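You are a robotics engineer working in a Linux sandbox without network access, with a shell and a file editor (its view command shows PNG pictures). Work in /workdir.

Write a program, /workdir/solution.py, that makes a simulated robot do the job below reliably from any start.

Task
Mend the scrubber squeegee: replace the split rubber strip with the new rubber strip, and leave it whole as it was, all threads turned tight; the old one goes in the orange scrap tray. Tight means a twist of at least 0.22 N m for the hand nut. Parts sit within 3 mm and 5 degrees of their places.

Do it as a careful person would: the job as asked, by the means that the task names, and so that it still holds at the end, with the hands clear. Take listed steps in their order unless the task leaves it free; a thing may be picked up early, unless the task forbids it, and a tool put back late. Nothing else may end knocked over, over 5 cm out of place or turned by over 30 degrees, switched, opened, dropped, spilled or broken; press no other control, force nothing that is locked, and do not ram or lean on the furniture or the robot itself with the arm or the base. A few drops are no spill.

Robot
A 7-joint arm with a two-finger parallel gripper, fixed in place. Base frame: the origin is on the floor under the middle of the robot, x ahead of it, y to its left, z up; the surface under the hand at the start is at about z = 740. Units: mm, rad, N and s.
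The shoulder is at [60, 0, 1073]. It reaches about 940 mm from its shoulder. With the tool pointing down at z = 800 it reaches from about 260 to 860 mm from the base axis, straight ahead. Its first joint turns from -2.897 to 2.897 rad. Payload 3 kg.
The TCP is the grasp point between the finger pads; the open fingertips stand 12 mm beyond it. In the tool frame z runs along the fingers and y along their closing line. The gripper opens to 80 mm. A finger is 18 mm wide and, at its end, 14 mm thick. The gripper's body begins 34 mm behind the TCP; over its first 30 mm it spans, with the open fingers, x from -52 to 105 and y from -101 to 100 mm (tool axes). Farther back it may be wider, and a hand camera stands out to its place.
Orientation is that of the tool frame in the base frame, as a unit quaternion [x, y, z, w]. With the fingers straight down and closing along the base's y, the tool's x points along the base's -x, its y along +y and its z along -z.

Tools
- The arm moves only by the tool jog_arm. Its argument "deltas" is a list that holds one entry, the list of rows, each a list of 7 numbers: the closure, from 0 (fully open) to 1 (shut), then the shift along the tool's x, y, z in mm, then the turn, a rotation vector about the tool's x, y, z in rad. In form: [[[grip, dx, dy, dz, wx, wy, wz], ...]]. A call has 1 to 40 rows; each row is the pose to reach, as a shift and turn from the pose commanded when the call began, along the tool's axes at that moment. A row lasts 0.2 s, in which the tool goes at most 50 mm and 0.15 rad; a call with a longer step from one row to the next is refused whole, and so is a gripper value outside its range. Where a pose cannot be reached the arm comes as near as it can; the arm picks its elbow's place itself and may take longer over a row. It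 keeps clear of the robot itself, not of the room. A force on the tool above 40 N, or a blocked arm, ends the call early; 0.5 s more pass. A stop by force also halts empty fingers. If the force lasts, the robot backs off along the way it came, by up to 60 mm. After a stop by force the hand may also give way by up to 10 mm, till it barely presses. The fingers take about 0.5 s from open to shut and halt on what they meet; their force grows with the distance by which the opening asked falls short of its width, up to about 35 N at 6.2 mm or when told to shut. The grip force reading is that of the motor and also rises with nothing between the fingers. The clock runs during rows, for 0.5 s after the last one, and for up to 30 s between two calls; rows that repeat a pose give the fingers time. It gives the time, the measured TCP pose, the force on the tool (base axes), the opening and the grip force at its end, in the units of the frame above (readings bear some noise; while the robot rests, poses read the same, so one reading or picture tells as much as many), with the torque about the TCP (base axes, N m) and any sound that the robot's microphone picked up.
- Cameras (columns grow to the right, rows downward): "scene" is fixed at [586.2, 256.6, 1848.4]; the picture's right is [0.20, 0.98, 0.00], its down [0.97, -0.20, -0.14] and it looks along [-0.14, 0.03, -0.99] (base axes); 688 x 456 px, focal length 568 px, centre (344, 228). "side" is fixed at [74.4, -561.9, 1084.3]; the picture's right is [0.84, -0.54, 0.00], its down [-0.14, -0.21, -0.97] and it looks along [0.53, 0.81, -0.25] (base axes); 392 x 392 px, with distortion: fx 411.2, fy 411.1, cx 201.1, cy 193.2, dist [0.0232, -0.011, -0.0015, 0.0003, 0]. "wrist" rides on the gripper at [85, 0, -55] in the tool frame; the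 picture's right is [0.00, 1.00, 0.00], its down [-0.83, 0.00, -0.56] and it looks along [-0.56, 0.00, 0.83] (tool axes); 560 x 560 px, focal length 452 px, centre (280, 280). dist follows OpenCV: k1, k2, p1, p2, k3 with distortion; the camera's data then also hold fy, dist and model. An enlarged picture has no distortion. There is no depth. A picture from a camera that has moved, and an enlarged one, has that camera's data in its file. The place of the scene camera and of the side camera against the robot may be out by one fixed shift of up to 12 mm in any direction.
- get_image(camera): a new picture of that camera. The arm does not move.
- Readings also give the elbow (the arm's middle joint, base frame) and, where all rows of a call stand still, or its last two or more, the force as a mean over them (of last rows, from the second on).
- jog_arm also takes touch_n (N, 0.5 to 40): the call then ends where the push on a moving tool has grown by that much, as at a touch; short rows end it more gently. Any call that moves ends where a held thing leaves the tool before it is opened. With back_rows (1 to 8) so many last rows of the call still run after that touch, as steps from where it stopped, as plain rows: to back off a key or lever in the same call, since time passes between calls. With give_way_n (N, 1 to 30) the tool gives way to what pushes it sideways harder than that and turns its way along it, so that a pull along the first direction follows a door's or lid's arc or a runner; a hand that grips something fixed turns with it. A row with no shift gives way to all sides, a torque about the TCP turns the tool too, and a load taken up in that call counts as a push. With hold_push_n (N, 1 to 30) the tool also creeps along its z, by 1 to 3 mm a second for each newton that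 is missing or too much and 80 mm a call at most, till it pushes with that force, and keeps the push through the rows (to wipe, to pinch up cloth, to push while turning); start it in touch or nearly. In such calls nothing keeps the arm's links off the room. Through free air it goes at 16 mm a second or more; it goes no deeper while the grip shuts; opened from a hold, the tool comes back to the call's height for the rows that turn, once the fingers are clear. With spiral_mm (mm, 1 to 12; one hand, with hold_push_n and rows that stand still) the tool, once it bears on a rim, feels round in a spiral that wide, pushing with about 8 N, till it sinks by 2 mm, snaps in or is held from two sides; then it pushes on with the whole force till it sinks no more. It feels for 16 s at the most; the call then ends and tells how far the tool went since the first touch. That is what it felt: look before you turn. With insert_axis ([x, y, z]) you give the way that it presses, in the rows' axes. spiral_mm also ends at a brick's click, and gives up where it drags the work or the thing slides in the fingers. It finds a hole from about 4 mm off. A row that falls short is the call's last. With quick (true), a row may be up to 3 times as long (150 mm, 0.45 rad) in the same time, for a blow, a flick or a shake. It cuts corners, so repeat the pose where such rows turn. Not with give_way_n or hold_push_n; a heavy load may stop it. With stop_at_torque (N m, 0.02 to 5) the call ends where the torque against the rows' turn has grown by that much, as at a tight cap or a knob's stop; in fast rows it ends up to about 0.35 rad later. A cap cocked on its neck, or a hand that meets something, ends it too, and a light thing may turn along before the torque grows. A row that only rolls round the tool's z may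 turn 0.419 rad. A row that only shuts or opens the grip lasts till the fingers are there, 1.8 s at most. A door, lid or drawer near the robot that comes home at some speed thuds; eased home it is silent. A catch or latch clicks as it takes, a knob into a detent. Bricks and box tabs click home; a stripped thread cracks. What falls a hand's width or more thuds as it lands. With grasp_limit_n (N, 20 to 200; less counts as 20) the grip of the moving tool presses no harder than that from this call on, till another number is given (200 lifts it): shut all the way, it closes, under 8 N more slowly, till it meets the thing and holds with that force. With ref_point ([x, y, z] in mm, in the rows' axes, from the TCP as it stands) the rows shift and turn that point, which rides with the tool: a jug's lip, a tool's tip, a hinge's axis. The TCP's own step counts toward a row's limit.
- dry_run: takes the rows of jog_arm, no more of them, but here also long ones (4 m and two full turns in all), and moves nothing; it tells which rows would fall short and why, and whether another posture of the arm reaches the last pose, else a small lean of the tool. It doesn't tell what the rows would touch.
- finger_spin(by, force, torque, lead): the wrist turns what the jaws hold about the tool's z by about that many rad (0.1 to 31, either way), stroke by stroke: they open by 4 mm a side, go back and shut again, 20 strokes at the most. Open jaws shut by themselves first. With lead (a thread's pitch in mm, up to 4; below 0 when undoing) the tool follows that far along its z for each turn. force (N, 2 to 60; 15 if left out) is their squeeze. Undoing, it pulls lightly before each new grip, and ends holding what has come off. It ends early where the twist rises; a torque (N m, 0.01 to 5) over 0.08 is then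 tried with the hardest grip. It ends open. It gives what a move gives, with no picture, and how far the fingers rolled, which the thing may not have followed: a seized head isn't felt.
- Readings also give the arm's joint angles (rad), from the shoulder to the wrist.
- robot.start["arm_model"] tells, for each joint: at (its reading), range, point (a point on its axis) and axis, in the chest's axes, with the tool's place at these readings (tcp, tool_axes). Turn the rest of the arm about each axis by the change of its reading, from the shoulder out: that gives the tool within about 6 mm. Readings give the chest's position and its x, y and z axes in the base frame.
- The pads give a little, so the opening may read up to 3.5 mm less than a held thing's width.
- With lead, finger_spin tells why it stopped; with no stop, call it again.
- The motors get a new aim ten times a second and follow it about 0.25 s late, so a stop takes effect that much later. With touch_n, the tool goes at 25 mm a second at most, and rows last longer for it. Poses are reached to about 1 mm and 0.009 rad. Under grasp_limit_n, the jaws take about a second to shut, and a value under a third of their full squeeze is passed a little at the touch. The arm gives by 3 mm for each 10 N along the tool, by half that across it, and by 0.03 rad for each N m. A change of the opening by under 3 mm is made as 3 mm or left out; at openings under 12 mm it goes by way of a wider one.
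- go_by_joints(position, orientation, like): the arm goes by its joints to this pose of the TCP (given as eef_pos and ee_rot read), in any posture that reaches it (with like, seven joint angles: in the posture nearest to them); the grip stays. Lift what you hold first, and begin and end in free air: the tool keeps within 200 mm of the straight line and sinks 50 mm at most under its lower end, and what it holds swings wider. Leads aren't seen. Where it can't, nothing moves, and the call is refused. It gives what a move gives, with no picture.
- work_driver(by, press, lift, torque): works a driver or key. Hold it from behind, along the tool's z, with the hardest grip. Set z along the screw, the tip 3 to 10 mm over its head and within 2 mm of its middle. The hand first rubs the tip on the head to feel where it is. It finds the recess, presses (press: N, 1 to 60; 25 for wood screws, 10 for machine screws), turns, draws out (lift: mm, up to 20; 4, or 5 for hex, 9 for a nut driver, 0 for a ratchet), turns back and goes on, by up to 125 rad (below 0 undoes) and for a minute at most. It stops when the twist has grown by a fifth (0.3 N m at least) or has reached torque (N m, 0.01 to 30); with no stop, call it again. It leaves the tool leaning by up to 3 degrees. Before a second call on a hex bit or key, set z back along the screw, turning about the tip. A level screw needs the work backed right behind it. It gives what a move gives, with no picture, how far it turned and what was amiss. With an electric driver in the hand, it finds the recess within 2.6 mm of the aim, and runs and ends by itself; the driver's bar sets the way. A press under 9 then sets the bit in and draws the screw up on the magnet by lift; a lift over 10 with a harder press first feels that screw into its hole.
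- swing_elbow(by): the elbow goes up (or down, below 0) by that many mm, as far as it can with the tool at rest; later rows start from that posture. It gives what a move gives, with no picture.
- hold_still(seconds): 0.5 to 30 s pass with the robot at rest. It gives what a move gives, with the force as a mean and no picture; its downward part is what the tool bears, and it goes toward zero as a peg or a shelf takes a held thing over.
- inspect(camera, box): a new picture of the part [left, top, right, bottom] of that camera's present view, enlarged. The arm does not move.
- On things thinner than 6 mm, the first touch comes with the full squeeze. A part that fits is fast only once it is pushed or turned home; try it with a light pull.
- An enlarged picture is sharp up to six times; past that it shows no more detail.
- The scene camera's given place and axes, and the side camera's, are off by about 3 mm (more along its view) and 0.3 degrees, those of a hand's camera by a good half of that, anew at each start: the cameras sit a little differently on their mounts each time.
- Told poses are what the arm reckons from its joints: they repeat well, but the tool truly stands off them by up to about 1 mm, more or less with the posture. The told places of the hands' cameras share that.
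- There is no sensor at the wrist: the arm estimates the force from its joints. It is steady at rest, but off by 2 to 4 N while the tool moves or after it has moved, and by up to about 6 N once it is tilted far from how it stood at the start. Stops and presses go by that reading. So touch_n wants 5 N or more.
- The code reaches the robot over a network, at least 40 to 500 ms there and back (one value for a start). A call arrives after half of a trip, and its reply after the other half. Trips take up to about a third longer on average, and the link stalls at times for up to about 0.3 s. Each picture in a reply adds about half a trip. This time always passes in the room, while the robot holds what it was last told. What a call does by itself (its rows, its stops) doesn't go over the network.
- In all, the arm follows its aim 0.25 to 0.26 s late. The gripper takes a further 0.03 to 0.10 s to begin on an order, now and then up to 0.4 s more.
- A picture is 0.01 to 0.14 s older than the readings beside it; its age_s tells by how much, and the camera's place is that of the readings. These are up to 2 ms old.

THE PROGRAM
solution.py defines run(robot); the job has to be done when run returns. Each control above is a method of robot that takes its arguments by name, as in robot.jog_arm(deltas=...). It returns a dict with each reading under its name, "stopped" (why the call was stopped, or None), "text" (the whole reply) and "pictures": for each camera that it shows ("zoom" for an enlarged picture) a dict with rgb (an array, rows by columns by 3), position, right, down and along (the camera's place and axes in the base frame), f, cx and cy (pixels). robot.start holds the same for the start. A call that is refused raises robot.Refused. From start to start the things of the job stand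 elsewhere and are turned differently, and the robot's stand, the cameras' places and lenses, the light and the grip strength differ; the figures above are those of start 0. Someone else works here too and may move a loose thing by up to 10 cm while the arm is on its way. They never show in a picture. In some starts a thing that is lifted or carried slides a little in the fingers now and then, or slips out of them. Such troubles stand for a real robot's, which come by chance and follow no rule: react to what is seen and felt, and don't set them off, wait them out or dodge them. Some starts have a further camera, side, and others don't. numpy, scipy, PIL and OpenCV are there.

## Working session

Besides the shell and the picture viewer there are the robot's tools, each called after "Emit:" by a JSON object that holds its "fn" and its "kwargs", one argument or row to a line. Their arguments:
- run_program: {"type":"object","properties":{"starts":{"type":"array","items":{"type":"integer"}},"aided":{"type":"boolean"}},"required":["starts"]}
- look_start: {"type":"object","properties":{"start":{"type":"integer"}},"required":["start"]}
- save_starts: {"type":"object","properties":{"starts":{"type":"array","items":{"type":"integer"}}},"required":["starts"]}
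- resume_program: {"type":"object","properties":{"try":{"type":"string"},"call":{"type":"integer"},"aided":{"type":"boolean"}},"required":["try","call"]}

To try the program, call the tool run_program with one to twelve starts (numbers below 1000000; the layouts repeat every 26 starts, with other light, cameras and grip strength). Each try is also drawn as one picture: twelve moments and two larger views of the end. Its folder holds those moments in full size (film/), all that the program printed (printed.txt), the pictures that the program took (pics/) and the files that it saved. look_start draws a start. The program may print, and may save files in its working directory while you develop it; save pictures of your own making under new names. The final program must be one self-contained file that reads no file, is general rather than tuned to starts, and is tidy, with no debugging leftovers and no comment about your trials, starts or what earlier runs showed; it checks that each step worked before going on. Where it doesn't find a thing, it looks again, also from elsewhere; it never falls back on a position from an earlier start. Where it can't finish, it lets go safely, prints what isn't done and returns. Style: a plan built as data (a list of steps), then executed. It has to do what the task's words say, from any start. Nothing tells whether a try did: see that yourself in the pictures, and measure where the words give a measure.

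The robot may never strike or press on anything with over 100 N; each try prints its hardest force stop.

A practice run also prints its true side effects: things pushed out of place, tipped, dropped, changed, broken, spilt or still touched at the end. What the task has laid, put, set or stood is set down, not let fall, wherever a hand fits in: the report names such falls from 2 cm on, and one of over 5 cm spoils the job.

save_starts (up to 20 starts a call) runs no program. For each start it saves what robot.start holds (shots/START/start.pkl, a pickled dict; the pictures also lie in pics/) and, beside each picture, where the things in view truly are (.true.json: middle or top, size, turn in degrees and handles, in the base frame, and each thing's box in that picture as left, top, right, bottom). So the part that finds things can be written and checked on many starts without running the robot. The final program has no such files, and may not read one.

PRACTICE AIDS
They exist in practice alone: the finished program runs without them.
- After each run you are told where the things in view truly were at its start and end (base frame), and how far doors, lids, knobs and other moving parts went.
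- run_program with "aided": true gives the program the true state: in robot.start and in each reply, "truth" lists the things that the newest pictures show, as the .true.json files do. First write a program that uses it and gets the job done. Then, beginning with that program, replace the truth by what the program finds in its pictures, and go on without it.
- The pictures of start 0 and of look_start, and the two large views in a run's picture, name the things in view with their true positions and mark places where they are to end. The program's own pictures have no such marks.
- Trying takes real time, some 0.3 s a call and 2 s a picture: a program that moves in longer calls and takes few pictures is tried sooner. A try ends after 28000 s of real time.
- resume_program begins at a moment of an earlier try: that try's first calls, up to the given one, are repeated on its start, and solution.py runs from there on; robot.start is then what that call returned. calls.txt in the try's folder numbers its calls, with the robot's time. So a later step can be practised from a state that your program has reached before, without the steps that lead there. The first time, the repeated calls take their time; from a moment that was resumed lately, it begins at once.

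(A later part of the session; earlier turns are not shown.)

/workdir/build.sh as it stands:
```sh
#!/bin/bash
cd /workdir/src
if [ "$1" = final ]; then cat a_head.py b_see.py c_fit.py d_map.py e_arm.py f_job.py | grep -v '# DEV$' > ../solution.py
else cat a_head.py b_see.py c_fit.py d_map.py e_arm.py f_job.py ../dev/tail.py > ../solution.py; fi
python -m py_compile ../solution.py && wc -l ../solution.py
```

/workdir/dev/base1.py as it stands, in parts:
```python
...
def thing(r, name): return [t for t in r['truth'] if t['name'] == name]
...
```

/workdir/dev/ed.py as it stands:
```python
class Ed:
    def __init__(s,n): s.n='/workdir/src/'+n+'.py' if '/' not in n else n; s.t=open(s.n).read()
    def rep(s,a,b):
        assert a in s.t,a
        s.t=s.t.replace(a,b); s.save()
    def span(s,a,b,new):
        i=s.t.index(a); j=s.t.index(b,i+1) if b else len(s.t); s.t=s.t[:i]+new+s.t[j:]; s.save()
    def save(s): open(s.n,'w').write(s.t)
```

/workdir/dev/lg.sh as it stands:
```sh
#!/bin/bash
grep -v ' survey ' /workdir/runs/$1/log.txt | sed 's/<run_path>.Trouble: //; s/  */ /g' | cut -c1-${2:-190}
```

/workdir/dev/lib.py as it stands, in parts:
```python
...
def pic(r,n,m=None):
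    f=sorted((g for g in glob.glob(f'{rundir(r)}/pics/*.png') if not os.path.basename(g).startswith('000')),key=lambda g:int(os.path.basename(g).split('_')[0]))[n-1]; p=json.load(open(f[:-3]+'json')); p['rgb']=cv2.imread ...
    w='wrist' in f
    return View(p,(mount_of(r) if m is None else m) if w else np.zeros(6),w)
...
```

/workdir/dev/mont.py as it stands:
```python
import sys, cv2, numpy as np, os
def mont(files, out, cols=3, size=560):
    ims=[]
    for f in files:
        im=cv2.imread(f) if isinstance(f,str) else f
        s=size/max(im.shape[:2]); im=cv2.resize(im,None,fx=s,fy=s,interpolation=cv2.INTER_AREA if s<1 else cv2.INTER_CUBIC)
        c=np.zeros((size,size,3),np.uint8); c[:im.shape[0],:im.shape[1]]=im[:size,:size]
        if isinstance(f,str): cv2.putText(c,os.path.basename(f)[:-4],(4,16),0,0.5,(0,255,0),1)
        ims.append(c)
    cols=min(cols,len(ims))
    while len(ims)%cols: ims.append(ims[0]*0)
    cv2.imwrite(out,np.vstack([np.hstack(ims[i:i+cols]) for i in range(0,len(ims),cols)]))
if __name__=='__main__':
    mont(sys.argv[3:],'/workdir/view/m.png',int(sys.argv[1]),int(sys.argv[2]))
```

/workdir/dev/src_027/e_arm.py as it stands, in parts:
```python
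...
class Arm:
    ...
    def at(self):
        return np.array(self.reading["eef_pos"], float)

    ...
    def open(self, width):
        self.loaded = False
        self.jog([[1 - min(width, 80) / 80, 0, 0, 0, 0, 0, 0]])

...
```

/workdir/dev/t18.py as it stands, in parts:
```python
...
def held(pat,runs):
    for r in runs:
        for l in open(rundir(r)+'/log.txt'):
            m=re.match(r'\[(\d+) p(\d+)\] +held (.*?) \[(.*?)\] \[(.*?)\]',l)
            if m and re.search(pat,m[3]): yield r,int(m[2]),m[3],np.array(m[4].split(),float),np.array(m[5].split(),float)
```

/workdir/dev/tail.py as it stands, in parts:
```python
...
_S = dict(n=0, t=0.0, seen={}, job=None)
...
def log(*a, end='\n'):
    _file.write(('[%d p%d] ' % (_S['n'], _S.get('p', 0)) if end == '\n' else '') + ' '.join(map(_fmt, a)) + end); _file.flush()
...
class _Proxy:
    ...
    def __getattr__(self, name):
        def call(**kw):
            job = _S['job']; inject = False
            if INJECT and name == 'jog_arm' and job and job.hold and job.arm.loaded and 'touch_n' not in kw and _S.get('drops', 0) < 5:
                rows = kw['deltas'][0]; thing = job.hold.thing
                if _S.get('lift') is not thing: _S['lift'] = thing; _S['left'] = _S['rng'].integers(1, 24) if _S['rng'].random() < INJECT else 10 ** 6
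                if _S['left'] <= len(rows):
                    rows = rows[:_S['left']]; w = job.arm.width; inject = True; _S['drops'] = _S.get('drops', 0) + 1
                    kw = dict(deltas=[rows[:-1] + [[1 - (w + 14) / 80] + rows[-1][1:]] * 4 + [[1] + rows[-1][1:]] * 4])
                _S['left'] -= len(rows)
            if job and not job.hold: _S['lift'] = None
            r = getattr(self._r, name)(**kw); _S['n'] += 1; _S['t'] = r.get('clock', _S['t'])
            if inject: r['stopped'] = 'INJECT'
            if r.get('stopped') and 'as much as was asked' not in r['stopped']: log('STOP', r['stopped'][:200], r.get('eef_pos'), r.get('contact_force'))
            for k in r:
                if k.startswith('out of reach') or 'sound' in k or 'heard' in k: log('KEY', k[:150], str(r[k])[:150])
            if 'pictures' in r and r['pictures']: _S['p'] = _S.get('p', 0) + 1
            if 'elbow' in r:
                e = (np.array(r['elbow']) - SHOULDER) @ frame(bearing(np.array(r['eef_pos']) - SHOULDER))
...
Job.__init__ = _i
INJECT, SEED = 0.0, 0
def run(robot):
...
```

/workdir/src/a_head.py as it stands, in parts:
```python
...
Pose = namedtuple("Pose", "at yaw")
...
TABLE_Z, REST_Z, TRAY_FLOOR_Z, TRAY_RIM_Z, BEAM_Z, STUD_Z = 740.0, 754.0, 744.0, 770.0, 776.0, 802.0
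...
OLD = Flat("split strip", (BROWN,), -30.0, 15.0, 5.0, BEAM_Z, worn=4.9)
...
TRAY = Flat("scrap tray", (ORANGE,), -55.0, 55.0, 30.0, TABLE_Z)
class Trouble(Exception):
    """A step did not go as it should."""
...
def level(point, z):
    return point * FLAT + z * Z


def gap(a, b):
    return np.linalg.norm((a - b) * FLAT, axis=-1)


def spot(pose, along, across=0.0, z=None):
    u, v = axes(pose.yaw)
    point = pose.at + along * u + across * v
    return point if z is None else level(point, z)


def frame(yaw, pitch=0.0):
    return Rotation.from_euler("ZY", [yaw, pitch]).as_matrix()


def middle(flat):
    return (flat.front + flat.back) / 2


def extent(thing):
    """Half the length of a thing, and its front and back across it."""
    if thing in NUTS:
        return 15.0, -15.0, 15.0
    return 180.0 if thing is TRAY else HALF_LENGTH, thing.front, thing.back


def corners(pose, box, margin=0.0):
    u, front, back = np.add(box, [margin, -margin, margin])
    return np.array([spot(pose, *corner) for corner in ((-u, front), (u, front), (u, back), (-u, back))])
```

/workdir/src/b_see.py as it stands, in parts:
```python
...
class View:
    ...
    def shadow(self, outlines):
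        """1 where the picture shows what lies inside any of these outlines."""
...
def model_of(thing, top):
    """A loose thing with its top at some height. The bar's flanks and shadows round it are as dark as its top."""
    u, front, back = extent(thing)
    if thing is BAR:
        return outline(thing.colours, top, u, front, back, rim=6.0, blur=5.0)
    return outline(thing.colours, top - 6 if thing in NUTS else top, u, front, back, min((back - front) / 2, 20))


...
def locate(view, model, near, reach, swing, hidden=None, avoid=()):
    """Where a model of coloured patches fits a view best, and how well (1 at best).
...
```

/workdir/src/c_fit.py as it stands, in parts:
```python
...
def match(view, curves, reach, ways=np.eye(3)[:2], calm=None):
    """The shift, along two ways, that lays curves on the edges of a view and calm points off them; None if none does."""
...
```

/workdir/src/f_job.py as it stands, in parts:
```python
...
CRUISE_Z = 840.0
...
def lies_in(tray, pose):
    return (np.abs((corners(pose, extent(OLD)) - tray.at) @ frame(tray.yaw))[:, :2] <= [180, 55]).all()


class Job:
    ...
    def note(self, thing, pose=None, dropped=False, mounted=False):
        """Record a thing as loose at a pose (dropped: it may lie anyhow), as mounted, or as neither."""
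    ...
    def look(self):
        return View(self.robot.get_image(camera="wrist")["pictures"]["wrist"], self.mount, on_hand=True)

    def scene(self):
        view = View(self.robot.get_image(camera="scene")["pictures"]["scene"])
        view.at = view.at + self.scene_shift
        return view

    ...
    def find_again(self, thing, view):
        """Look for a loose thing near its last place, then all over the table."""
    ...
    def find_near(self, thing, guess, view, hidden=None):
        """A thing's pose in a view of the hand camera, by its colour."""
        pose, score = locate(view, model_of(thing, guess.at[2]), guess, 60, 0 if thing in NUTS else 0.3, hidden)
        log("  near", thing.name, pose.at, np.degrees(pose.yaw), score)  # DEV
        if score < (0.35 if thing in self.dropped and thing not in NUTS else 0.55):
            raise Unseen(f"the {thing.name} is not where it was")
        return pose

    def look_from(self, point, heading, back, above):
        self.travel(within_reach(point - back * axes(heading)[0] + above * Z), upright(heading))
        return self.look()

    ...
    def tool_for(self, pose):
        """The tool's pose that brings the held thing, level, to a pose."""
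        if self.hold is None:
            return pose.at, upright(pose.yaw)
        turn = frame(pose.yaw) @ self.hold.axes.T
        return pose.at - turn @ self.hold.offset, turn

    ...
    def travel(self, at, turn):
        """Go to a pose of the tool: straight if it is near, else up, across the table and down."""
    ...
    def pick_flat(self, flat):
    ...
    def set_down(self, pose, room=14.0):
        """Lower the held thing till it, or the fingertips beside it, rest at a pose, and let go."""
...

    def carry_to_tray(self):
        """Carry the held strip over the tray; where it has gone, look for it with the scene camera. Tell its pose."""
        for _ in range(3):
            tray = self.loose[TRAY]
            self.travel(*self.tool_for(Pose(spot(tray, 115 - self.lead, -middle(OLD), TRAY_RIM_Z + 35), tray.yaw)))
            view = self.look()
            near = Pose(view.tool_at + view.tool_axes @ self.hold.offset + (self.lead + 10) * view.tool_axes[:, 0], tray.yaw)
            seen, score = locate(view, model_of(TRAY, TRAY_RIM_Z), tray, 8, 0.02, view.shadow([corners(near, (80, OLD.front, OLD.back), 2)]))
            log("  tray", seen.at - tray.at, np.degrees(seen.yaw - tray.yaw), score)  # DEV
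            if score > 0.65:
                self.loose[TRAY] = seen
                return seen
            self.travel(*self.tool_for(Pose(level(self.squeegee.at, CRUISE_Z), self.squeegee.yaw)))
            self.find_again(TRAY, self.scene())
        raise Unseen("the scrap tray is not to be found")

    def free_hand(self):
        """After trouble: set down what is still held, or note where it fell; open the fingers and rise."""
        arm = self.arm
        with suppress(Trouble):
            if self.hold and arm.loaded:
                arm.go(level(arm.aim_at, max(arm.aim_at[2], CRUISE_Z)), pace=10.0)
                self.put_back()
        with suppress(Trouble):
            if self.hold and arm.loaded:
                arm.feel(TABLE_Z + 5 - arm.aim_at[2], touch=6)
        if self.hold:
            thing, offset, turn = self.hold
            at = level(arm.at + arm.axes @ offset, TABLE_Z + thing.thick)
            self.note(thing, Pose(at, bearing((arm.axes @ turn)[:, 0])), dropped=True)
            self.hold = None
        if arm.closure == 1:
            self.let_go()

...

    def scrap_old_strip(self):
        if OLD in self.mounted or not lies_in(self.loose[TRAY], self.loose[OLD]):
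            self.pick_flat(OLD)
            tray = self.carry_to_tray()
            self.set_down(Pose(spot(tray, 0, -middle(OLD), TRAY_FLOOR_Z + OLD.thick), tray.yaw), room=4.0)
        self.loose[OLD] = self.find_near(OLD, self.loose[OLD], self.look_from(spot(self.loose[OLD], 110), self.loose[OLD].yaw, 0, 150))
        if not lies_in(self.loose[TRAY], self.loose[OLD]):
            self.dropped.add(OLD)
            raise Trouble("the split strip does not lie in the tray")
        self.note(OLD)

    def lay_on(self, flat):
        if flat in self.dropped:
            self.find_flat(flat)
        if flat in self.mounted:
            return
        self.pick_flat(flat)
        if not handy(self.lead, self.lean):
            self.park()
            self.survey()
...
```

```bash
cd /workdir/src; PYTHONPATH=../dev python - <<'EOF'
from ed import Ed
e=Ed('f_job')
e.span('    def carry_to_tray(self):','    def free_hand','''    def carry_to_tray(self):
        """Carry the held strip over the tray; if the tray does not show beside it, draw back for the scene camera."""
        tray = self.loose[TRAY]
        self.travel(*self.tool_for(Pose(spot(tray, 115 - self.lead, -middle(OLD), TRAY_RIM_Z + 35), tray.yaw)))
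        view = self.look()
        near = Pose(view.tool_at + view.tool_axes @ self.hold.offset + (self.lead + 10) * view.tool_axes[:, 0], tray.yaw)
        seen, score = locate(view, model_of(TRAY, TRAY_RIM_Z), tray, 60, 0.02, view.shadow([corners(near, (80, OLD.front, OLD.back), 2)]))
        log("  tray", seen.at - tray.at, np.degrees(seen.yaw - tray.yaw), score)  # DEV
        if score < 0.6 or gap(seen.at, tray.at) > 10:
            self.travel(*self.tool_for(Pose(level(self.squeegee.at, CRUISE_Z), self.squeegee.yaw)))
            self.find_again(TRAY, self.scene())

''')
e.span('    def scrap_old_strip(self):','    def lay_on','''    def scrap_old_strip(self):
        if OLD in self.mounted or not lies_in(self.loose[TRAY], self.loose[OLD]):
            self.pick_flat(OLD)
            self.carry_to_tray()
            tray = self.loose[TRAY]
            self.set_down(Pose(spot(tray, 0, -middle(OLD), TRAY_FLOOR_Z + OLD.thick), tray.yaw), room=4.0)
        view = self.look_from(spot(self.loose[OLD], 110), self.loose[OLD].yaw, 0, 150)
        self.loose[OLD] = strip = self.find_near(OLD, self.loose[OLD], view)
        self.loose[TRAY] = self.find_near(TRAY, self.loose[TRAY], view, view.shadow([corners(strip, extent(OLD), 2)]))
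        if not lies_in(self.loose[TRAY], strip):
            self.dropped.add(OLD)
            raise Trouble("the split strip does not lie in the tray")
        self.note(OLD)

''')
EOF
cd ..; ./build.sh; cat > /tmp/a.py <<'EOF'
exec(open('/workdir/dev/lib.py').read())
import re
for d in sorted(glob.glob('/workdir/runs/02[67]_start*')):
    r=tuple(int(x) for x in re.findall(r'(\d+)_start(\d+)',d)[0]); held=None; tray=None
    for l in open(d+'/log.txt'):
        if 'held split' in l: held=np.array(l.split('[')[2].split(']')[0].split(),float)
        m=re.match(r'\[\d+ p(\d+)\]\s+(survey|near) (scrap tray|split strip) \[(.*?)\] (\S+)',l)
        if not m: continue
        P=Pose(np.array(m[4].split(),float),np.radians(float(m[5])))
        if m[2]=='survey':
            if m[3]=='scrap tray' and held is None: tray=P
            continue
        if r==(27,31): tray=Pose(np.array([425.,305,770]),np.radians(-136))
        V=pic(r,int(m[1]))
        if m[3]=='scrap tray':
            near = Pose(V.tool_at + V.tool_axes @ held + (-held[0] + 10) * V.tool_axes[:, 0], tray.yaw); hid=V.shadow([corners(near, (80, OLD.front, OLD.back), 2)])
            p,s=locate(V,model_of(TRAY,770),tray,60,0.02,hid); tag='held'
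        else:
            P,so=locate(V,model_of(OLD,P.at[2]),P,60,0.3)
            p,s=locate(V,model_of(TRAY,770),tray,60,0.3,V.shadow([corners(P,extent(OLD),2)])); tag='post %.2f %s'%(so,np.abs((corners(P, extent(OLD)) - p.at) @ frame(p.yaw))[:, :2].max(0))
        print(r,np.r_[((p.at-tray.at)@frame(tray.yaw))[:2],np.degrees(p.yaw-tray.yaw)],'%.2f'%s,tag)
EOF
python /tmp/a.py
```

```text
1439 ../solution.py
(26, 10) [-1.98  4.96 -1.03] 0.85 held
(26, 10) [-2.  3.  0.] 0.97 post 0.97 [160.16  25.45]
(26, 15) [-0.   -0.02 -0.34] 0.73 held
(26, 15) [ 0.01 -1.    0.34] 0.98 post 0.98 [160.26  25.42]
(26, 18) [ 2. -1.  0.] 0.88 held
(26, 18) [ 2. -0.  0.] 0.97 post 0.98 [160.13  23.47]
(26, 19) [-2.  3.  0.] 0.91 held
(26, 19) [-2.  3.  0.] 0.99 post 0.98 [163.08  24.46]
(26, 20) [1.02 2.01 0.69] 0.89 held
(26, 20) [0.05 1.   1.03] 0.98 post 0.98 [160.32  24.41]
(26, 21) [-1.    3.96 -0.69] 0.91 held
(26, 21) [ 0.01  5.   -0.34] 0.97 post 0.98 [161.13  23.51]
(26, 23) [-1.   -0.02 -0.34] 0.91 held
(26, 23) [-0.98  1.02  0.34] 0.98 post 0.98 [160.63  28.24]
(26, 5) [-2.98 -1.99  0.69] 0.93 held
(26, 5) [-1. -1.  0.] 0.98 post 0.97 [162.27  28.37]
(27, 28) [ 0.01  1.   -0.69] 0.94 held
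(27, 28) [-0.01  2.   -0.34] 0.98 post 0.98 [163.1   23.49]
(27, 29) [1. 0. 0.] 0.77 held
(27, 29) [ 1.01  0.99 -0.34] 0.98 post 0.98 [161.71  23.84]
(27, 30) [0.04 1.   0.69] 0.89 held
(27, 30) [-1.  2.  0.] 0.98 post 0.98 [160.85  23.83]
(27, 31) [-7.    4.01  0.69] 0.49 held
(27, 31) [ 8.99 -1.01 -0.34] 0.85 post 0.63 [267.58  48.07]
(27, 31) [ 6. -2.  0.] 0.92 post 0.80 [259.45  47.82]
(27, 31) [ 5.99 -1.01 -0.34] 0.92 post 0.80 [260.    46.87]
(27, 31) [ 7.   -0.04 -0.69] 0.92 post 0.78 [261.64  46.26]
(27, 31) [ 6. -2.  0.] 0.92 post 0.79 [260.91  47.86]
(27, 31) [0.07 4.   1.03] 0.56 held
(27, 31) [-24.  -0.   0.] 0.98 post 0.92 [168.09  24.49]
(27, 31) [ 0.02  9.   -1.03] 0.67 held
(27, 31) [-1.01 -5.02 -0.34] 0.97 post 0.88 [165.86  79.79]
(27, 31) [ 4.99 -5.06 -0.69] 0.99 post 0.94 [170.4   81.98]
(27, 31) [-1.23 -5.98 -0.8 ] 0.99 post 0.93 [164.28  82.25]
(27, 32) [-2.  3.  0.] 0.82 held
(27, 32) [-0.99  2.02  0.34] 0.97 post 0.98 [160.29  25.8 ]
(27, 33) [-2.  3.  0.] 0.81 held
(27, 33) [-2.  2.  0.] 0.98 post 0.98 [160.15  24.44]
(27, 34) [0. 3. 0.] 0.73 held
(27, 34) [0. 2. 0.] 0.99 post 0.98 [160.36  24.41]
(27, 35) [-1.  2.  0.] 0.81 held
(27, 35) [0.01 2.   0.34] 0.98 post 0.98 [161.92  24.14]
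(27, 36) [-85.47 -49.91 -17.07] 0.00 post 0.79 [143.49 555.  ]
(27, 36) [-2.99 -0.99  0.69] 0.80 held
(27, 36) [-2.  0.  0.] 0.97 post 0.98 [161.25  25.41]
(27, 37) [5.01 6.01 0.34] 0.96 held
(27, 37) [4. 7. 0.] 0.98 post 0.98 [161.12  25.44]
```

```bash
cd /workdir/src; PYTHONPATH=../dev python - <<'EOF'
from ed import Ed
e=Ed('f_job')
e.rep('''        if score < 0.6 or gap(seen.at, tray.at) > 10:
            self.travel''','''        if score > 0.6 and gap(seen.at, tray.at) < 12:
            self.loose[TRAY] = seen
        else:
            self.travel''')
e=Ed('/workdir/dev/tail.py')
e.span("            if INJECT and name == 'jog_arm'","            if job and not job.hold",'''            if INJECT and name == 'jog_arm' and job and job.hold and job.arm.loaded and 'hold_push_n' not in kw and _S.get('drops', 0) < MAXDROPS:
                rows = kw['deltas'][0]; thing = job.hold.thing; rng = _S['rng']
                if _S.get('lift') is not thing:
                    _S['lift'] = thing; far = FAR[thing.name.split()[-1]]
                    _S['left'] = (rng.uniform(20, 45) if rng.random() < 0.3 else rng.uniform(45, far)) if rng.random() < INJECT.get(thing.name.split()[-1], 0) else 1e9
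                way = np.cumsum(np.linalg.norm(np.diff(np.vstack([np.zeros(3), np.array(rows)[:, 1:4]]), axis=0), axis=1))
                if _S['left'] <= way[-1]:
                    k = int(np.argmax(way >= _S['left'])); w = job.arm.width; inject = True; _S['drops'] = _S.get('drops', 0) + 1
                    tail = (rows + rows[-1:] * 3)[k:k + 2]
                    kw = dict(deltas=[(rows[:k] + [[1 - (w + 14) / 80] + r[1:] for r in tail + tail[-1:] * 2] + [[1] + tail[-1][1:]] * 4)[-40:]])
                _S['left'] -= way[-1]
''')
e.rep('INJECT, SEED = 0.0, 0',"INJECT, SEED, MAXDROPS = dict(bar=0.7, strip=0.4), 0, 5\nFAR = dict(bar=450, strip=650, nut=450)")
EOF
cd ..; ./build.sh
```

```text
1446 ../solution.py
```

Emit:
{"fn": "run_program", "kwargs": {
  "starts": [26,27,31,34,100,105,117,129],
  "aided": true
}}

```text
start 26: the program ran to its end; ended at 878 s after 568 calls; force stops 0; side effects: none; picture: runs/032_start26/film.png
truly, at the start (base frame, mm): scrubber squeegee middle [533.0, 233.0, 771.0], turned -86.0 degrees; new rubber strip middle [486.0, 626.0, 756.0], turned -177.0 degrees; clamp bar middle [519.0, 232.0, 786.0], turned -86.0 degrees; hand nut middle [512.0, 332.0, 799.0], turned -86.0 degrees; hand nut middle [526.0, 133.0, 799.0], turned -86.0 degrees; split rubber strip middle [511.0, 232.0, 778.0], turned -86.0 degrees; orange scrap tray top [524.0, -58.0, 744.0], turned -96.0 degrees; strip rest middle [486.0, 626.0, 747.0], turned -177.0 degrees
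truly, at the end (base frame, mm): scrubber squeegee middle [535.0, 232.0, 771.0], turned -87.0 degrees; new rubber strip middle [514.0, 232.0, 778.0], turned -87.0 degrees; clamp bar middle [522.0, 232.0, 786.0], turned -87.0 degrees; hand nut middle [515.0, 331.0, 799.0], turned -107.0 degrees; hand nut middle [526.0, 132.0, 799.0], turned -89.0 degrees; split rubber strip middle [524.0, -56.0, 746.0], turned 174.0 degrees; orange scrap tray top [524.0, -58.0, 744.0], turned -96.0 degrees
lay the new strip on the studs: the part slipped out of the fingers
lay the new strip on the studs: the part slipped out of the fingers
The squeegee is mended.

start 27: the program ran to its end; ended at 706 s after 380 calls; force stops 1, the hardest at 40 N; side effects: none; picture: runs/032_start27/film.png
truly, at the start (base frame, mm): scrubber squeegee middle [461.0, -295.0, 771.0], turned -132.0 degrees; new rubber strip middle [658.0, -55.0, 756.0], turned 138.0 degrees; clamp bar middle [451.0, -286.0, 786.0], turned -132.0 degrees; hand nut middle [518.0, -211.0, 799.0], turned -132.0 degrees; hand nut middle [384.0, -360.0, 799.0], turned -132.0 degrees; split rubber strip middle [445.0, -281.0, 778.0], turned -132.0 degrees; orange scrap tray top [237.0, -491.0, 744.0], turned -136.0 degrees; squeegee leaflet middle [711.0, -432.0, 873.0], turned -126.0 degrees; scrap tray middle [237.0, -491.0, 755.0], turned -136.0 degrees; strip rest middle [658.0, -55.0, 747.0], turned 138.0 degrees
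truly, at the end (base frame, mm): scrubber squeegee middle [460.0, -295.0, 771.0], turned -132.0 degrees; new rubber strip middle [445.0, -280.0, 778.0], turned -132.0 degrees; clamp bar middle [401.0, -242.0, 745.0], turned -134.0 degrees; hand nut middle [484.0, -109.0, 748.0], turned 65.0 degrees; hand nut middle [251.0, -255.0, 748.0], turned 116.0 degrees; split rubber strip middle [239.0, -491.0, 746.0], turned 135.0 degrees; orange scrap tray top [236.0, -493.0, 744.0], turned -135.0 degrees; strip rest middle [658.0, -56.0, 747.0], turned 138.0 degrees; squeegee leaflet middle [711.0, -432.0, 873.0], turned -126.0 degrees; scrap tray middle [236.0, -493.0, 755.0], turned -135.0 degrees
take off the clamp bar: the part slipped out of the fingers
put the split strip in the scrap tray: INJECT
lay the clamp bar on the studs: the fingers came down on something
lay the clamp bar on the studs: the fingers came down on something
lay the clamp bar on the studs: the fingers came down on something
lay the clamp bar on the studs: the fingers came down on something
lay the clamp bar on the studs: the fingers came down on something
lay the clamp bar on the studs: the fingers came down on something
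lay the clamp bar on the studs: the fingers came down on something
lay the clamp bar on the studs: the fingers came down on something
lay the clamp bar on the studs: the fingers came down on something
lay the clamp bar on the studs: stopped in row 2: the force on the tool passed its limit at 40 N (the readings are from after the stop); the commanded pose is now the measured one
Not done: lay the clamp bar on the studs; screw the first hand nut on tight; screw the second hand nut on tight; stand clear

start 31: the program ran to its end; ended at 920 s after 601 calls; force stops 0; side effects: none; picture: runs/032_start31/film.png
truly, at the start (base frame, mm): scrubber squeegee middle [163.0, 515.0, 771.0], turned -58.0 degrees; new rubber strip middle [-11.0, 771.0, 756.0], turned -148.0 degrees; clamp bar middle [151.0, 507.0, 786.0], turned -58.0 degrees; hand nut middle [99.0, 593.0, 799.0], turned -58.0 degrees; hand nut middle [204.0, 422.0, 799.0], turned -58.0 degrees; split rubber strip middle [145.0, 504.0, 778.0], turned -58.0 degrees; orange scrap tray top [425.0, 305.0, 744.0], turned -46.0 degrees; scrap tray middle [425.0, 305.0, 755.0], turned -46.0 degrees; squeegee leaflet middle [352.0, 670.0, 873.0], turned -48.0 degrees
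truly, at the end (base frame, mm): scrubber squeegee middle [159.0, 516.0, 771.0], turned -58.0 degrees; new rubber strip middle [142.0, 505.0, 778.0], turned -58.0 degrees; clamp bar middle [147.0, 509.0, 786.0], turned -58.0 degrees; hand nut middle [95.0, 594.0, 799.0], turned 126.0 degrees; hand nut middle [200.0, 424.0, 799.0], turned 111.0 degrees; split rubber strip middle [424.0, 308.0, 746.0], turned -136.0 degrees; orange scrap tray top [425.0, 305.0, 744.0], turned -46.0 degrees; scrap tray middle [425.0, 305.0, 755.0], turned -46.0 degrees
put the split strip in the scrap tray: the part slipped out of the fingers
lay the clamp bar on the studs: the part slipped out of the fingers
lay the clamp bar on the studs: the part slipped out of the fingers
The squeegee is mended.

start 34: the program ran to its end; ended at 695 s after 369 calls; force stops 2, the hardest at 40 N; side effects: none; picture: runs/032_start34/film.png
truly, at the start (base frame, mm): scrubber squeegee middle [366.0, -167.0, 771.0], turned -138.0 degrees; new rubber strip middle [685.0, 70.0, 756.0], turned 136.0 degrees; clamp bar middle [356.0, -157.0, 786.0], turned -138.0 degrees; hand nut middle [430.0, -90.0, 799.0], turned -138.0 degrees; hand nut middle [282.0, -225.0, 799.0], turned -138.0 degrees; split rubber strip middle [351.0, -152.0, 778.0], turned -138.0 degrees; orange scrap tray top [234.0, -413.0, 744.0], turned -128.0 degrees
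truly, at the end (base frame, mm): scrubber squeegee middle [369.0, -167.0, 771.0], turned -138.0 degrees; new rubber strip middle [685.0, 70.0, 756.0], turned 136.0 degrees; clamp bar middle [553.0, -103.0, 745.0], turned -103.0 degrees; hand nut middle [520.0, 57.0, 748.0], turned 55.0 degrees; hand nut middle [369.0, -327.0, 748.0], turned 130.0 degrees; split rubber strip middle [354.0, -151.0, 778.0], turned -138.0 degrees; orange scrap tray top [234.0, -413.0, 744.0], turned -128.0 degrees; strip rest middle [685.0, 70.0, 747.0], turned 136.0 degrees; squeegee leaflet middle [672.0, -350.0, 873.0], turned -154.0 degrees
take off the first hand nut: stopped in row 2: the force on the tool passed its limit at 40 N (the readings are from after the stop); the commanded pose is now the measured one
take off the clamp bar: the part slipped out of the fingers
take off the clamp bar: the fingers shut to 0.0 mm, which is not the part's width
take off the clamp bar: there is no free spot on the table
take off the clamp bar: the fingers shut to 0.0 mm, which is not the part's width
take off the clamp bar: there is no free spot on the table
take off the clamp bar: the fingers shut to 0.0 mm, which is not the part's width
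take off the clamp bar: there is no free spot on the table
take off the clamp bar: there is no free spot on the table
take off the clamp bar: there is no free spot on the table
take off the clamp bar: the fingers shut to 0.0 mm, which is not the part's width
Not done: take off the clamp bar; put the split strip in the scrap tray; lay the new strip on the studs; lay the clamp bar on the studs; screw the first hand nut on tight; screw the second hand nut on tight; stand clear

start 100: the program ran to its end; ended at 569 s after 314 calls; force stops 1, the hardest at 40 N; side effects: squeegee is still touched; picture: runs/032_start100/film.png
truly, at the start (base frame, mm): scrubber squeegee middle [751.0, -217.0, 771.0], turned -128.0 degrees; new rubber strip middle [929.0, 37.0, 756.0], turned 142.0 degrees; clamp bar middle [740.0, -208.0, 786.0], turned -128.0 degrees; hand nut middle [801.0, -129.0, 799.0], turned -128.0 degrees; hand nut middle [679.0, -288.0, 799.0], turned -128.0 degrees; split rubber strip middle [734.0, -204.0, 778.0], turned -128.0 degrees; orange scrap tray top [445.0, -352.0, 744.0], turned -149.0 degrees
truly, at the end (base frame, mm): scrubber squeegee middle [749.0, -218.0, 771.0], turned -128.0 degrees; new rubber strip middle [929.0, 37.0, 756.0], turned 142.0 degrees; clamp bar middle [673.0, -138.0, 745.0], turned -128.0 degrees; hand nut middle [674.0, -39.0, 748.0], turned 75.0 degrees; hand nut middle [548.0, -182.0, 748.0], turned -64.0 degrees; split rubber strip middle [693.0, -176.0, 742.0], turned -127.0 degrees; orange scrap tray top [445.0, -352.0, 744.0], turned -149.0 degrees; squeegee leaflet middle [873.0, -378.0, 873.0], turned -136.0 degrees; strip rest middle [929.0, 37.0, 747.0], turned 142.0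 degrees; scrap tray middle [445.0, -352.0, 755.0], turned -149.0 degrees
put the split strip in the scrap tray: the part slipped out of the fingers
put the split strip in the scrap tray: the fingers shut to 16.4 mm, which is not the part's width
put the split strip in the scrap tray: the fingers shut to 0.0 mm, which is not the part's width
put the split strip in the scrap tray: the fingers came down on something
put the split strip in the scrap tray: the fingers came down on something
put the split strip in the scrap tray: stopped in row 2: the force on the tool passed its limit at 40 N (the readings are from after the stop); the commanded pose is now the measured one
put the split strip in the scrap tray: the fingers came down on something
put the split strip in the scrap tray: the fingers came down on something
put the split strip in the scrap tray: the fingers came down on something
put the split strip in the scrap tray: the fingers came down on something
Not done: put the split strip in the scrap tray; lay the new strip on the studs; lay the clamp bar on the studs; screw the first hand nut on tight; screw the second hand nut on tight; stand clear

start 105: the program ran to its end; ended at 597 s after 301 calls; force stops 9, the hardest at 73 N; side effects: none; picture: runs/032_start105/film.png
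truly, at the start (base frame, mm): scrubber squeegee middle [461.0, -295.0, 771.0], turned -132.0 degrees; new rubber strip middle [658.0, -56.0, 756.0], turned 138.0 degrees; clamp bar middle [451.0, -286.0, 786.0], turned -132.0 degrees; hand nut middle [518.0, -212.0, 799.0], turned -132.0 degrees; hand nut middle [384.0, -360.0, 799.0], turned -132.0 degrees; split rubber strip middle [445.0, -281.0, 778.0], turned -132.0 degrees; orange scrap tray top [237.0, -491.0, 744.0], turned -136.0 degrees; scrap tray middle [237.0, -491.0, 755.0], turned -136.0 degrees
truly, at the end (base frame, mm): scrubber squeegee middle [461.0, -297.0, 771.0], turned -132.0 degrees; new rubber strip middle [743.0, 26.0, 742.0], turned -41.0 degrees; clamp bar middle [399.0, -203.0, 745.0], turned -132.0 degrees; hand nut middle [657.0, -197.0, 748.0], turned 63.0 degrees; hand nut middle [262.0, -263.0, 748.0], turned -64.0 degrees; split rubber strip middle [239.0, -492.0, 746.0], turned 135.0 degrees; orange scrap tray top [237.0, -491.0, 744.0], turned -136.0 degrees; strip rest middle [662.0, -58.0, 747.0], turned 138.0 degrees; squeegee leaflet middle [711.0, -432.0, 873.0], turned -126.0 degrees
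lay the new strip on the studs: the part slipped out of the fingers
lay the new strip on the studs: stopped in row 2: the force on the tool passed its limit at 40 N (the readings are from after the stop); the commanded pose is now the measured one
lay the new strip on the studs: stopped in row 8: the force on the tool passed its limit at 40 N (the readings are from after the stop); the commanded pose is now the measured one
lay the new strip on the studs: stopped in row 8: the force on the tool passed its limit at 40 N (the readings are from after the stop); the commanded pose is now the measured one
lay the new strip on the studs: stopped in row 8: the force on the tool passed its limit at 47 N (the readings are from after the stop); the commanded pose is now the measured one
lay the new strip on the studs: stopped in row 8: the force on the tool passed its limit at 40 N (the readings are from after the stop); the commanded pose is now the measured one
lay the new strip on the studs: stopped in row 8: the force on the tool passed its limit at 40 N (the readings are from after the stop); the commanded pose is now the measured one
lay the new strip on the studs: stopped in row 8: the force on the tool passed its limit at 40 N (the readings are from after the stop); the commanded pose is now the measured one
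lay the new strip on the studs: stopped in row 8: the force on the tool passed its limit at 40 N (the readings are from after the stop); the commanded pose is now the measured one
lay the new strip on the studs: stopped in row 8: the force on the tool passed its limit at 73 N (the readings are from after the stop); the commanded pose is now the measured one
Not done: lay the new strip on the studs; lay the clamp bar on the studs; screw the first hand nut on tight; screw the second hand nut on tight; stand clear

start 117: the program ran to its end; ended at 545 s after 337 calls; force stops 0; side effects: none; picture: runs/032_start117/film.png
truly, at the start (base frame, mm): scrubber squeegee middle [342.0, 543.0, 771.0], turned -41.0 degrees; new rubber strip middle [100.0, 737.0, 756.0], turned -131.0 degrees; clamp bar middle [333.0, 532.0, 786.0], turned -41.0 degrees; hand nut middle [258.0, 598.0, 799.0], turned -41.0 degrees; hand nut middle [408.0, 467.0, 799.0], turned -41.0 degrees; split rubber strip middle [328.0, 527.0, 778.0], turned -41.0 degrees; orange scrap tray top [548.0, 334.0, 744.0], turned -36.0 degrees; scrap tray middle [548.0, 334.0, 755.0], turned -36.0 degrees
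truly, at the end (base frame, mm): scrubber squeegee middle [340.0, 540.0, 771.0], turned -42.0 degrees; new rubber strip middle [144.0, 477.0, 748.0], turned -43.0 degrees; clamp bar middle [262.0, 455.0, 745.0], turned -32.0 degrees; hand nut middle [126.0, 605.0, 748.0], turned -20.0 degrees; hand nut middle [304.0, 351.0, 748.0], turned -153.0 degrees; split rubber strip middle [546.0, 337.0, 746.0], turned -124.0 degrees; orange scrap tray top [550.0, 333.0, 744.0], turned -35.0 degrees; strip rest middle [100.0, 737.0, 747.0], turned -131.0 degrees; squeegee leaflet middle [461.0, 712.0, 873.0], turned -45.0 degrees; scrap tray middle [550.0, 333.0, 755.0], turned -35.0 degrees
lay the new strip on the studs: the part slipped out of the fingers
lay the new strip on the studs: the fingers came down on something
lay the new strip on the studs: the part slipped out of the fingers
lay the new strip on the studs: the hole of the new strip is not where it should be
lay the new strip on the studs: the hole of the new strip is not where it should be
lay the new strip on the studs: the hole of the new strip is not where it should be
lay the new strip on the studs: the hole of the new strip is not where it should be
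lay the new strip on the studs: the hole of the new strip is not where it should be
lay the new strip on the studs: the hole of the new strip is not where it should be
lay the new strip on the studs: the hole of the new strip is not where it should be
Not done: lay the new strip on the studs; lay the clamp bar on the studs; screw the first hand nut on tight; screw the second hand nut on tight; stand clear

start 129: the program ran to its end; ended at 1012 s after 665 calls; force stops 1, the hardest at 40 N; side effects: none; picture: runs/032_start129/film.png
truly, at the start (base frame, mm): scrubber squeegee middle [210.0, 487.0, 771.0], turned -52.0 degrees; new rubber strip middle [-12.0, 819.0, 756.0], turned -144.0 degrees; clamp bar middle [199.0, 479.0, 786.0], turned -52.0 degrees; hand nut middle [137.0, 557.0, 799.0], turned -52.0 degrees; hand nut middle [261.0, 400.0, 799.0], turned -52.0 degrees; split rubber strip middle [193.0, 474.0, 778.0], turned -52.0 degrees; orange scrap tray top [496.0, 343.0, 744.0], turned -48.0 degrees
truly, at the end (base frame, mm): scrubber squeegee middle [208.0, 480.0, 771.0], turned -54.0 degrees; new rubber strip middle [191.0, 467.0, 778.0], turned -54.0 degrees; clamp bar middle [197.0, 472.0, 786.0], turned -54.0 degrees; hand nut middle [138.0, 553.0, 799.0], turned 110.0 degrees; hand nut middle [256.0, 391.0, 799.0], turned -84.0 degrees; split rubber strip middle [497.0, 345.0, 746.0], turned -138.0 degrees; orange scrap tray top [496.0, 344.0, 744.0], turned -48.0 degrees; scrap tray middle [496.0, 344.0, 755.0], turned -48.0 degrees
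take off the clamp bar: the part slipped out of the fingers
put the split strip in the scrap tray: the part slipped out of the fingers
put the split strip in the scrap tray: the split strip does not lie in the tray
lay the clamp bar on the studs: the part slipped out of the fingers
lay the clamp bar on the studs: the hole of the clamp bar is not where it should be
lay the clamp bar on the studs: the fingers came down on something
The squeegee is mended.
```

```bash
cd /workdir; cat > dev/from.sh <<'EOF'
#!/bin/bash
# log from the n-th INJECT/slip on: from.sh run nth lines width
n=$(grep -n 'INJECT\|held thing left' /workdir/runs/$1/log.txt | grep STOP | sed -n "${2:-1}p" | cut -d: -f1)
tail -n +$((n-1)) /workdir/runs/$1/log.txt | grep -v ' survey \| unseen \|elbow' | sed 's/<run_path>.[A-Za-z]*: //; s/  */ /g; s/; the commanded pose is now the measured one//; s/ (the readings are from after the stop)//; s/carry_out //; s/ match \[.*//' | cut -c1-${4:-150} | head -${3:-30}
EOF
chmod +x dev/from.sh; for a in "27 1 22" "34 1 26" "100 1 34" "105 1 22" "117 1 30"; do set -- $a; echo "== $1"; dev/from.sh 032_start$1 $2 $3; done; dev/lg.sh 032_start27 | grep -A12 'STEP lay the clamp' | grep -v unseen | cut -c1-150
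```

```text
== 27
[150 p31] park [ 336.66 -248.77 755. ] -121.69 128.29
[152 p31] STOP INJECT [ 388.7 -288.2 839.7] [ 2.7 -1.4 0.1]
[152 p31] T in hand clamp bar [-44.26 18.81 94.56 0. ]
[152 p31] T hand nut [ 484. -109. 748. 65. 0.]
[152 p31] TROUBLE the part slipped out of the fingers < take_off_bar park set_down travel go jog
[153 p31] T clamp bar [ 401. -242. 745. -134. 0.]
[161 p33] near clamp bar [ 402.44 -244.01 750. ] -135.05 1.00
[161 p33] rough [ 400.33 -241.9 749.34] [-134.22 0.29] [92 92 77 92]
[161 p33] grip cost 0.00
[163 p34] flat [ 400.46 -241.5 749.73] [-134.3 -0.06] [72 72 71 72]
[163 p34] STEP put the split strip in the scrap tray
[172 p37] studs [[ 515.88 -210.34 802. ] [ 383.08 -359.64 802. ]] 199.81
[172 p37] grip cost 0.00
[177 p37] T in hand split rubber strip [-39.79 -0.14 1.64 1. ]
[178 p38] held split strip [-40.8 -7.6 -0.43] [-0.21 -0.04 -0.03]
[183 p39] tray [-2.14 -2.1 0. ] 0.34 0.96
[187 p40] held split strip [-40.69 -7.49 -0.32] [-0.11 0.15 -0.08]
[189 p40] STOP INJECT [ 210.8 -462.9 756.4] [ 0.2 2.2 10.7]
[189 p40] T in hand split rubber strip [-39.74 0.19 10.65 0. ]
[189 p40] set down short 7.80
[190 p40] STOP INJECT [ 210.9 -462.5 756.3] [ 1. -1.5 4.4]
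[190 p40] TROUBLE INJECT < scrap_old_strip set_down go jog
== 34
[172 p34] park [ 566.65 -132.25 755. ] -97.55 282.26
[175 p34] STOP INJECT [ 566.9 -132.2 839.8] [ 0.2 -0.1 -0.3]
[175 p34] T in hand clamp bar [-31.24 28.25 94.62 0. ]
[175 p34] TROUBLE the part slipped out of the fingers < take_off_bar park set_down travel go jog
[176 p34] T clamp bar [ 543. -98. 745. -103. 0.]
[184 p36] near clamp bar [ 546.74 -100.67 750. ] -103.53 1.00
[184 p36] rough [ 544.64 -100.15 757.2 ] [-102.87 -2.98] [88 88 33 81]
[184 p36] grip cost 0.00
[186 p37] flat [ 545.43 -100.03 762.79] [-103.04 -2.38] [62 62 20 62]
[188 p38] near clamp bar [ 544.97 -101.98 762.79] -103.04 1.00
[188 p38] rough [ 543.89 -101.72 751.63] [-102.71 -0.54] [94 95 52 92]
[188 p38] grip cost 0.00
[190 p39] flat [ 545.1 -100.85 760.42] [-102.62 0.93] [65 65 21 65]
[190 p39] grip cost 2028.09
[194 p39] TROUBLE the fingers shut to 0.0 mm, which is not the part's width < take_off_bar pick_flat shut
[203 p41] near clamp bar [ 546.17 -101.08 760.42] -103.31 1.00
[203 p41] rough [ 544.41 -100.66 751.7 ] [-102.75 -0.58] [94 94 49 90]
[203 p41] grip cost 0.00
[205 p42] flat [ 545.17 -100.83 762.83] [-102.82 -1.38] [63 63 26 63]
[207 p43] near clamp bar [ 543.97 -101.59 762.83] -102.48 1.00
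[207 p43] rough [ 544. -101.6 752.18] [-102.73 -0.93] [93 93 48 90]
[207 p43] grip cost 0.00
[209 p44] flat [ 544.79 -100.15 756.73] [-102.56 1.38] [67 67 15 67]
[209 p44] grip cost 2151.74
[214 p44] T in hand clamp bar [-70.8 0.5 15.93 0. ]
[215 p45] held clamp bar [-70.86 0.34 11.02] [-0.3 0.02 -0.27]
== 100
[180 p36] held split strip [-40.93 -7.72 -0.39] [-0.23 0.16 -0.19]
[182 p36] STOP INJECT [ 671.7 -239.2 840.2] [0.6 2.1 0.7]
[182 p36] T in hand split rubber strip [-52.64 51.31 91.33 163. ]
[182 p36] TROUBLE the part slipped out of the fingers < scrap_old_strip carry_to_tray travel go jog
[183 p36] T split rubber strip [ 680. -166. 749. -128. 163.]
[198 p41] near split strip [ 684.45 -170.49 745. ] -127.81 0.96
[198 p41] rough [ 683.49 -169.75 769.85] [-127.8 0.09] [72 74 74 74]
[198 p41] grip cost 0.00
[200 p42] flat [ 682.69 -169.13 763.11] [-127.81 -0.11] [45 64 64 64]
[200 p42] grip cost 4280.00
[205 p42] T split rubber strip [ 687. -172. 751. -129. 157.]
[205 p42] TROUBLE the fingers shut to 16.4 mm, which is not the part's width < scrap_old_strip pick_flat shut
[206 p42] T split rubber strip [ 687. -172. 748. -129. 166.]
[215 p44] near split strip [ 690.25 -178.89 763.11] -128.84 0.95
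[215 p44] rough [ 688.67 -177.62 771.02] [-128.77 0.13] [83 85 85 85]
[215 p44] grip cost 0.00
[217 p45] flat [ 688.12 -177.17 763.2 ] [-128.77 -0.02] [64 64 65 65]
[217 p45] grip cost 4600.00
[221 p45] T split rubber strip [ 693. -176. 742. -127. 180.]
[221 p45] TROUBLE the fingers shut to 0.0 mm, which is not the part's width < scrap_old_strip pick_flat shut
[231 p47] near split strip [ 694.7 -183.28 763.2 ] -126.94 0.96
[231 p47] rough [ 693.45 -182.34 769.44] [-126.72 0.09] [85 85 85 85]
[231 p47] grip cost 0.00
[233 p48] flat [ 693.34 -182.26 761.47] [-126.73 -0.06] [65 65 65 65]
[233 p48] grip cost 4600.00
[236 p48] TROUBLE the fingers came down on something < scrap_old_strip pick_flat lower_onto
[244 p50] near split strip [ 695.54 -182.66 761.47] -126.73 0.97
[244 p50] rough [ 694.36 -181.77 769.43] [-126.7 0. ] [85 85 85 85]
[244 p50] grip cost 0.00
[246 p51] flat [ 693.96 -181.48 761.3 ] [-126.74 0.02] [65 65 65 65]
[246 p51] grip cost 4620.00
[249 p51] TROUBLE the fingers came down on something < scrap_old_strip pick_flat lower_onto
[257 p53] near split strip [ 694.78 -182.09 761.3 ] -126.06 0.97
[257 p53] rough [ 694.05 -181.55 769.22] [-126.73 0.03] [85 85 84 84]
== 105
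[212 p43] held new strip [-39.46 -7.71 -0.98] [-0.08 0.36 0.17]
[216 p44] STOP INJECT [ 465.4 -194.9 829. ] [-1. 2.3 0.2]
[216 p44] T in hand new rubber strip [-81.21 0.75 82.66 0. ]
[216 p44] TROUBLE the part slipped out of the fingers < lay_on find_studs travel go jog
[217 p44] T new rubber strip [ 519. -133. 747. -131. 0.]
[225 p46] near new strip [ 524.81 -138.66 745. ] -131.16 0.94
[225 p46] rough [ 524.83 -138.68 752.84] [-130.97 -0.5 ] [74 74 73 74]
[225 p46] grip cost 0.00
[227 p47] flat [ 524.3 -138.72 750.8 ] [-130.91 -0.32] [62 72 72 72]
[229 p48] near new strip [ 524.3 -138.72 750.8 ] -130.91 0.97
[229 p48] rough [ 524.52 -138.91 752.54] [-130.99 -0.36] [79 89 89 89]
[229 p48] grip cost 0.00
[231 p49] flat [ 524.57 -138.56 750.75] [-130.93 -0.34] [62 71 71 71]
[231 p49] grip cost 346.04
[237 p49] T in hand new rubber strip [59.25 1.13 6.5 1. ]
[238 p50] park [694.76 59.19 755. ] -40.97 367.33
[241 p50] STOP stopped in row 2: the force on the tool passed its limit at 40 N [694.9 59.2 809.9] [-0.3 0.1 -1.3]
[241 p50] TROUBLE stopped in row 2: the force on the tool passed its limit at 40 N < lay_on park set_down travel go jog
[243 p50] STOP INJECT [696.1 48.4 839.9] [ 0. 1.3 -0.3]
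[243 p50] KEY heard thud
[243 p50] T in hand new rubber strip [ 46.02 -24.16 97.9 0. ]
[244 p50] T new rubber strip [743. 26. 742. -41. 0.]
== 117
[218 p45] studs [[257.45 595.3 802. ] [407.26 462.4 802. ]] 200.27
[219 p45] STOP INJECT [355.5 479.1 831.2] [ 0. -0.6 1.4]
[219 p45] T in hand new rubber strip [-19.87 31.74 82.4 8. ]
[219 p45] TROUBLE the part slipped out of the fingers < lay_on line_up travel go jog
[220 p45] T new rubber strip [319. 469. 749. -39. 8.]
[228 p47] near new strip [322.73 475.19 745. ] -39.45 0.93
[228 p47] rough [322.65 475.09 752.99] [-38.88 0.57] [73 83 82 83]
[228 p47] grip cost 0.00
[230 p48] flat [323.55 473.69 751.24] [-38.88 0.79] [68 71 70 71]
[232 p49] near new strip [324.18 474.46 751.24] -39.23 0.96
[232 p49] rough [323.87 474.08 753.11] [-38.88 0.6 ] [75 87 86 87]
[232 p49] grip cost 0.00
[234 p50] flat [323.85 473.76 751.6 ] [-38.88 0.84] [68 71 71 71]
[234 p50] grip cost 3574.65
[238 p50] TROUBLE the fingers came down on something < lay_on pick_flat lower_onto
[245 p52] near new strip [323.07 474.39 751.6 ] -39.23 0.96
[245 p52] rough [322.79 474.05 752.73] [-39.15 0.51] [81 86 85 86]
[245 p52] grip cost 0.00
[247 p53] flat [322.92 473.45 751.3 ] [-39.16 0.68] [69 71 71 71]
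[249 p54] near new strip [323.55 474.22 751.3 ] -39.50 0.96
[249 p54] rough [323.12 473.69 753.17] [-39.15 0.55] [78 87 85 87]
[249 p54] grip cost 0.00
[251 p55] flat [323.12 473.5 751.27] [-39.15 0.74] [70 72 71 72]
[251 p55] grip cost 4546.70
[257 p55] T in hand new rubber strip [-141.83 0.85 6.03 8. ]
[258 p56] park [236.12 369.25 755. ] -39.15 659.85
[261 p56] STOP INJECT [236.3 368.9 790.6] [-0.4 -1. 1.1]
[261 p56] KEY heard thud
[261 p56] T in hand new rubber strip [-139.16 -26.18 44.36 167. ]
[261 p56] TROUBLE the part slipped out of the fingers < lay_on park set_down travel go jog
[243 p57] STEP lay the clamp bar on the studs
[250 p59] near clamp bar [ 402.37 -244.73 749.73] -134.99 1.00
[250 p59] grip cost 0.00
[253 p60] flat [ 400.62 -241.22 750.67] [-134.33 -0.67] [50 50 35 51]
[253 p60] grip cost 0.00
[256 p60] T new rubber strip [ 444. -280. 780. -132. 14.]
[256 p60] TROUBLE the fingers came down on something < carry_out lay_on pick_flat lower_onto match [0.91 9.57]
[257 p60] T new rubber strip [ 445. -280. 778. -132. 0.]
[263 p62] near clamp bar [ 401.26 -243.24 750.67] -134.45 1.00
[263 p62] grip cost 0.00
[266 p63] flat [ 400.36 -241.21 750.69] [-134.32 -0.59] [51 51 29 51]
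[266 p63] grip cost 20.00
[269 p63] T new rubber strip [ 445. -280. 781. -132. 15.]
```

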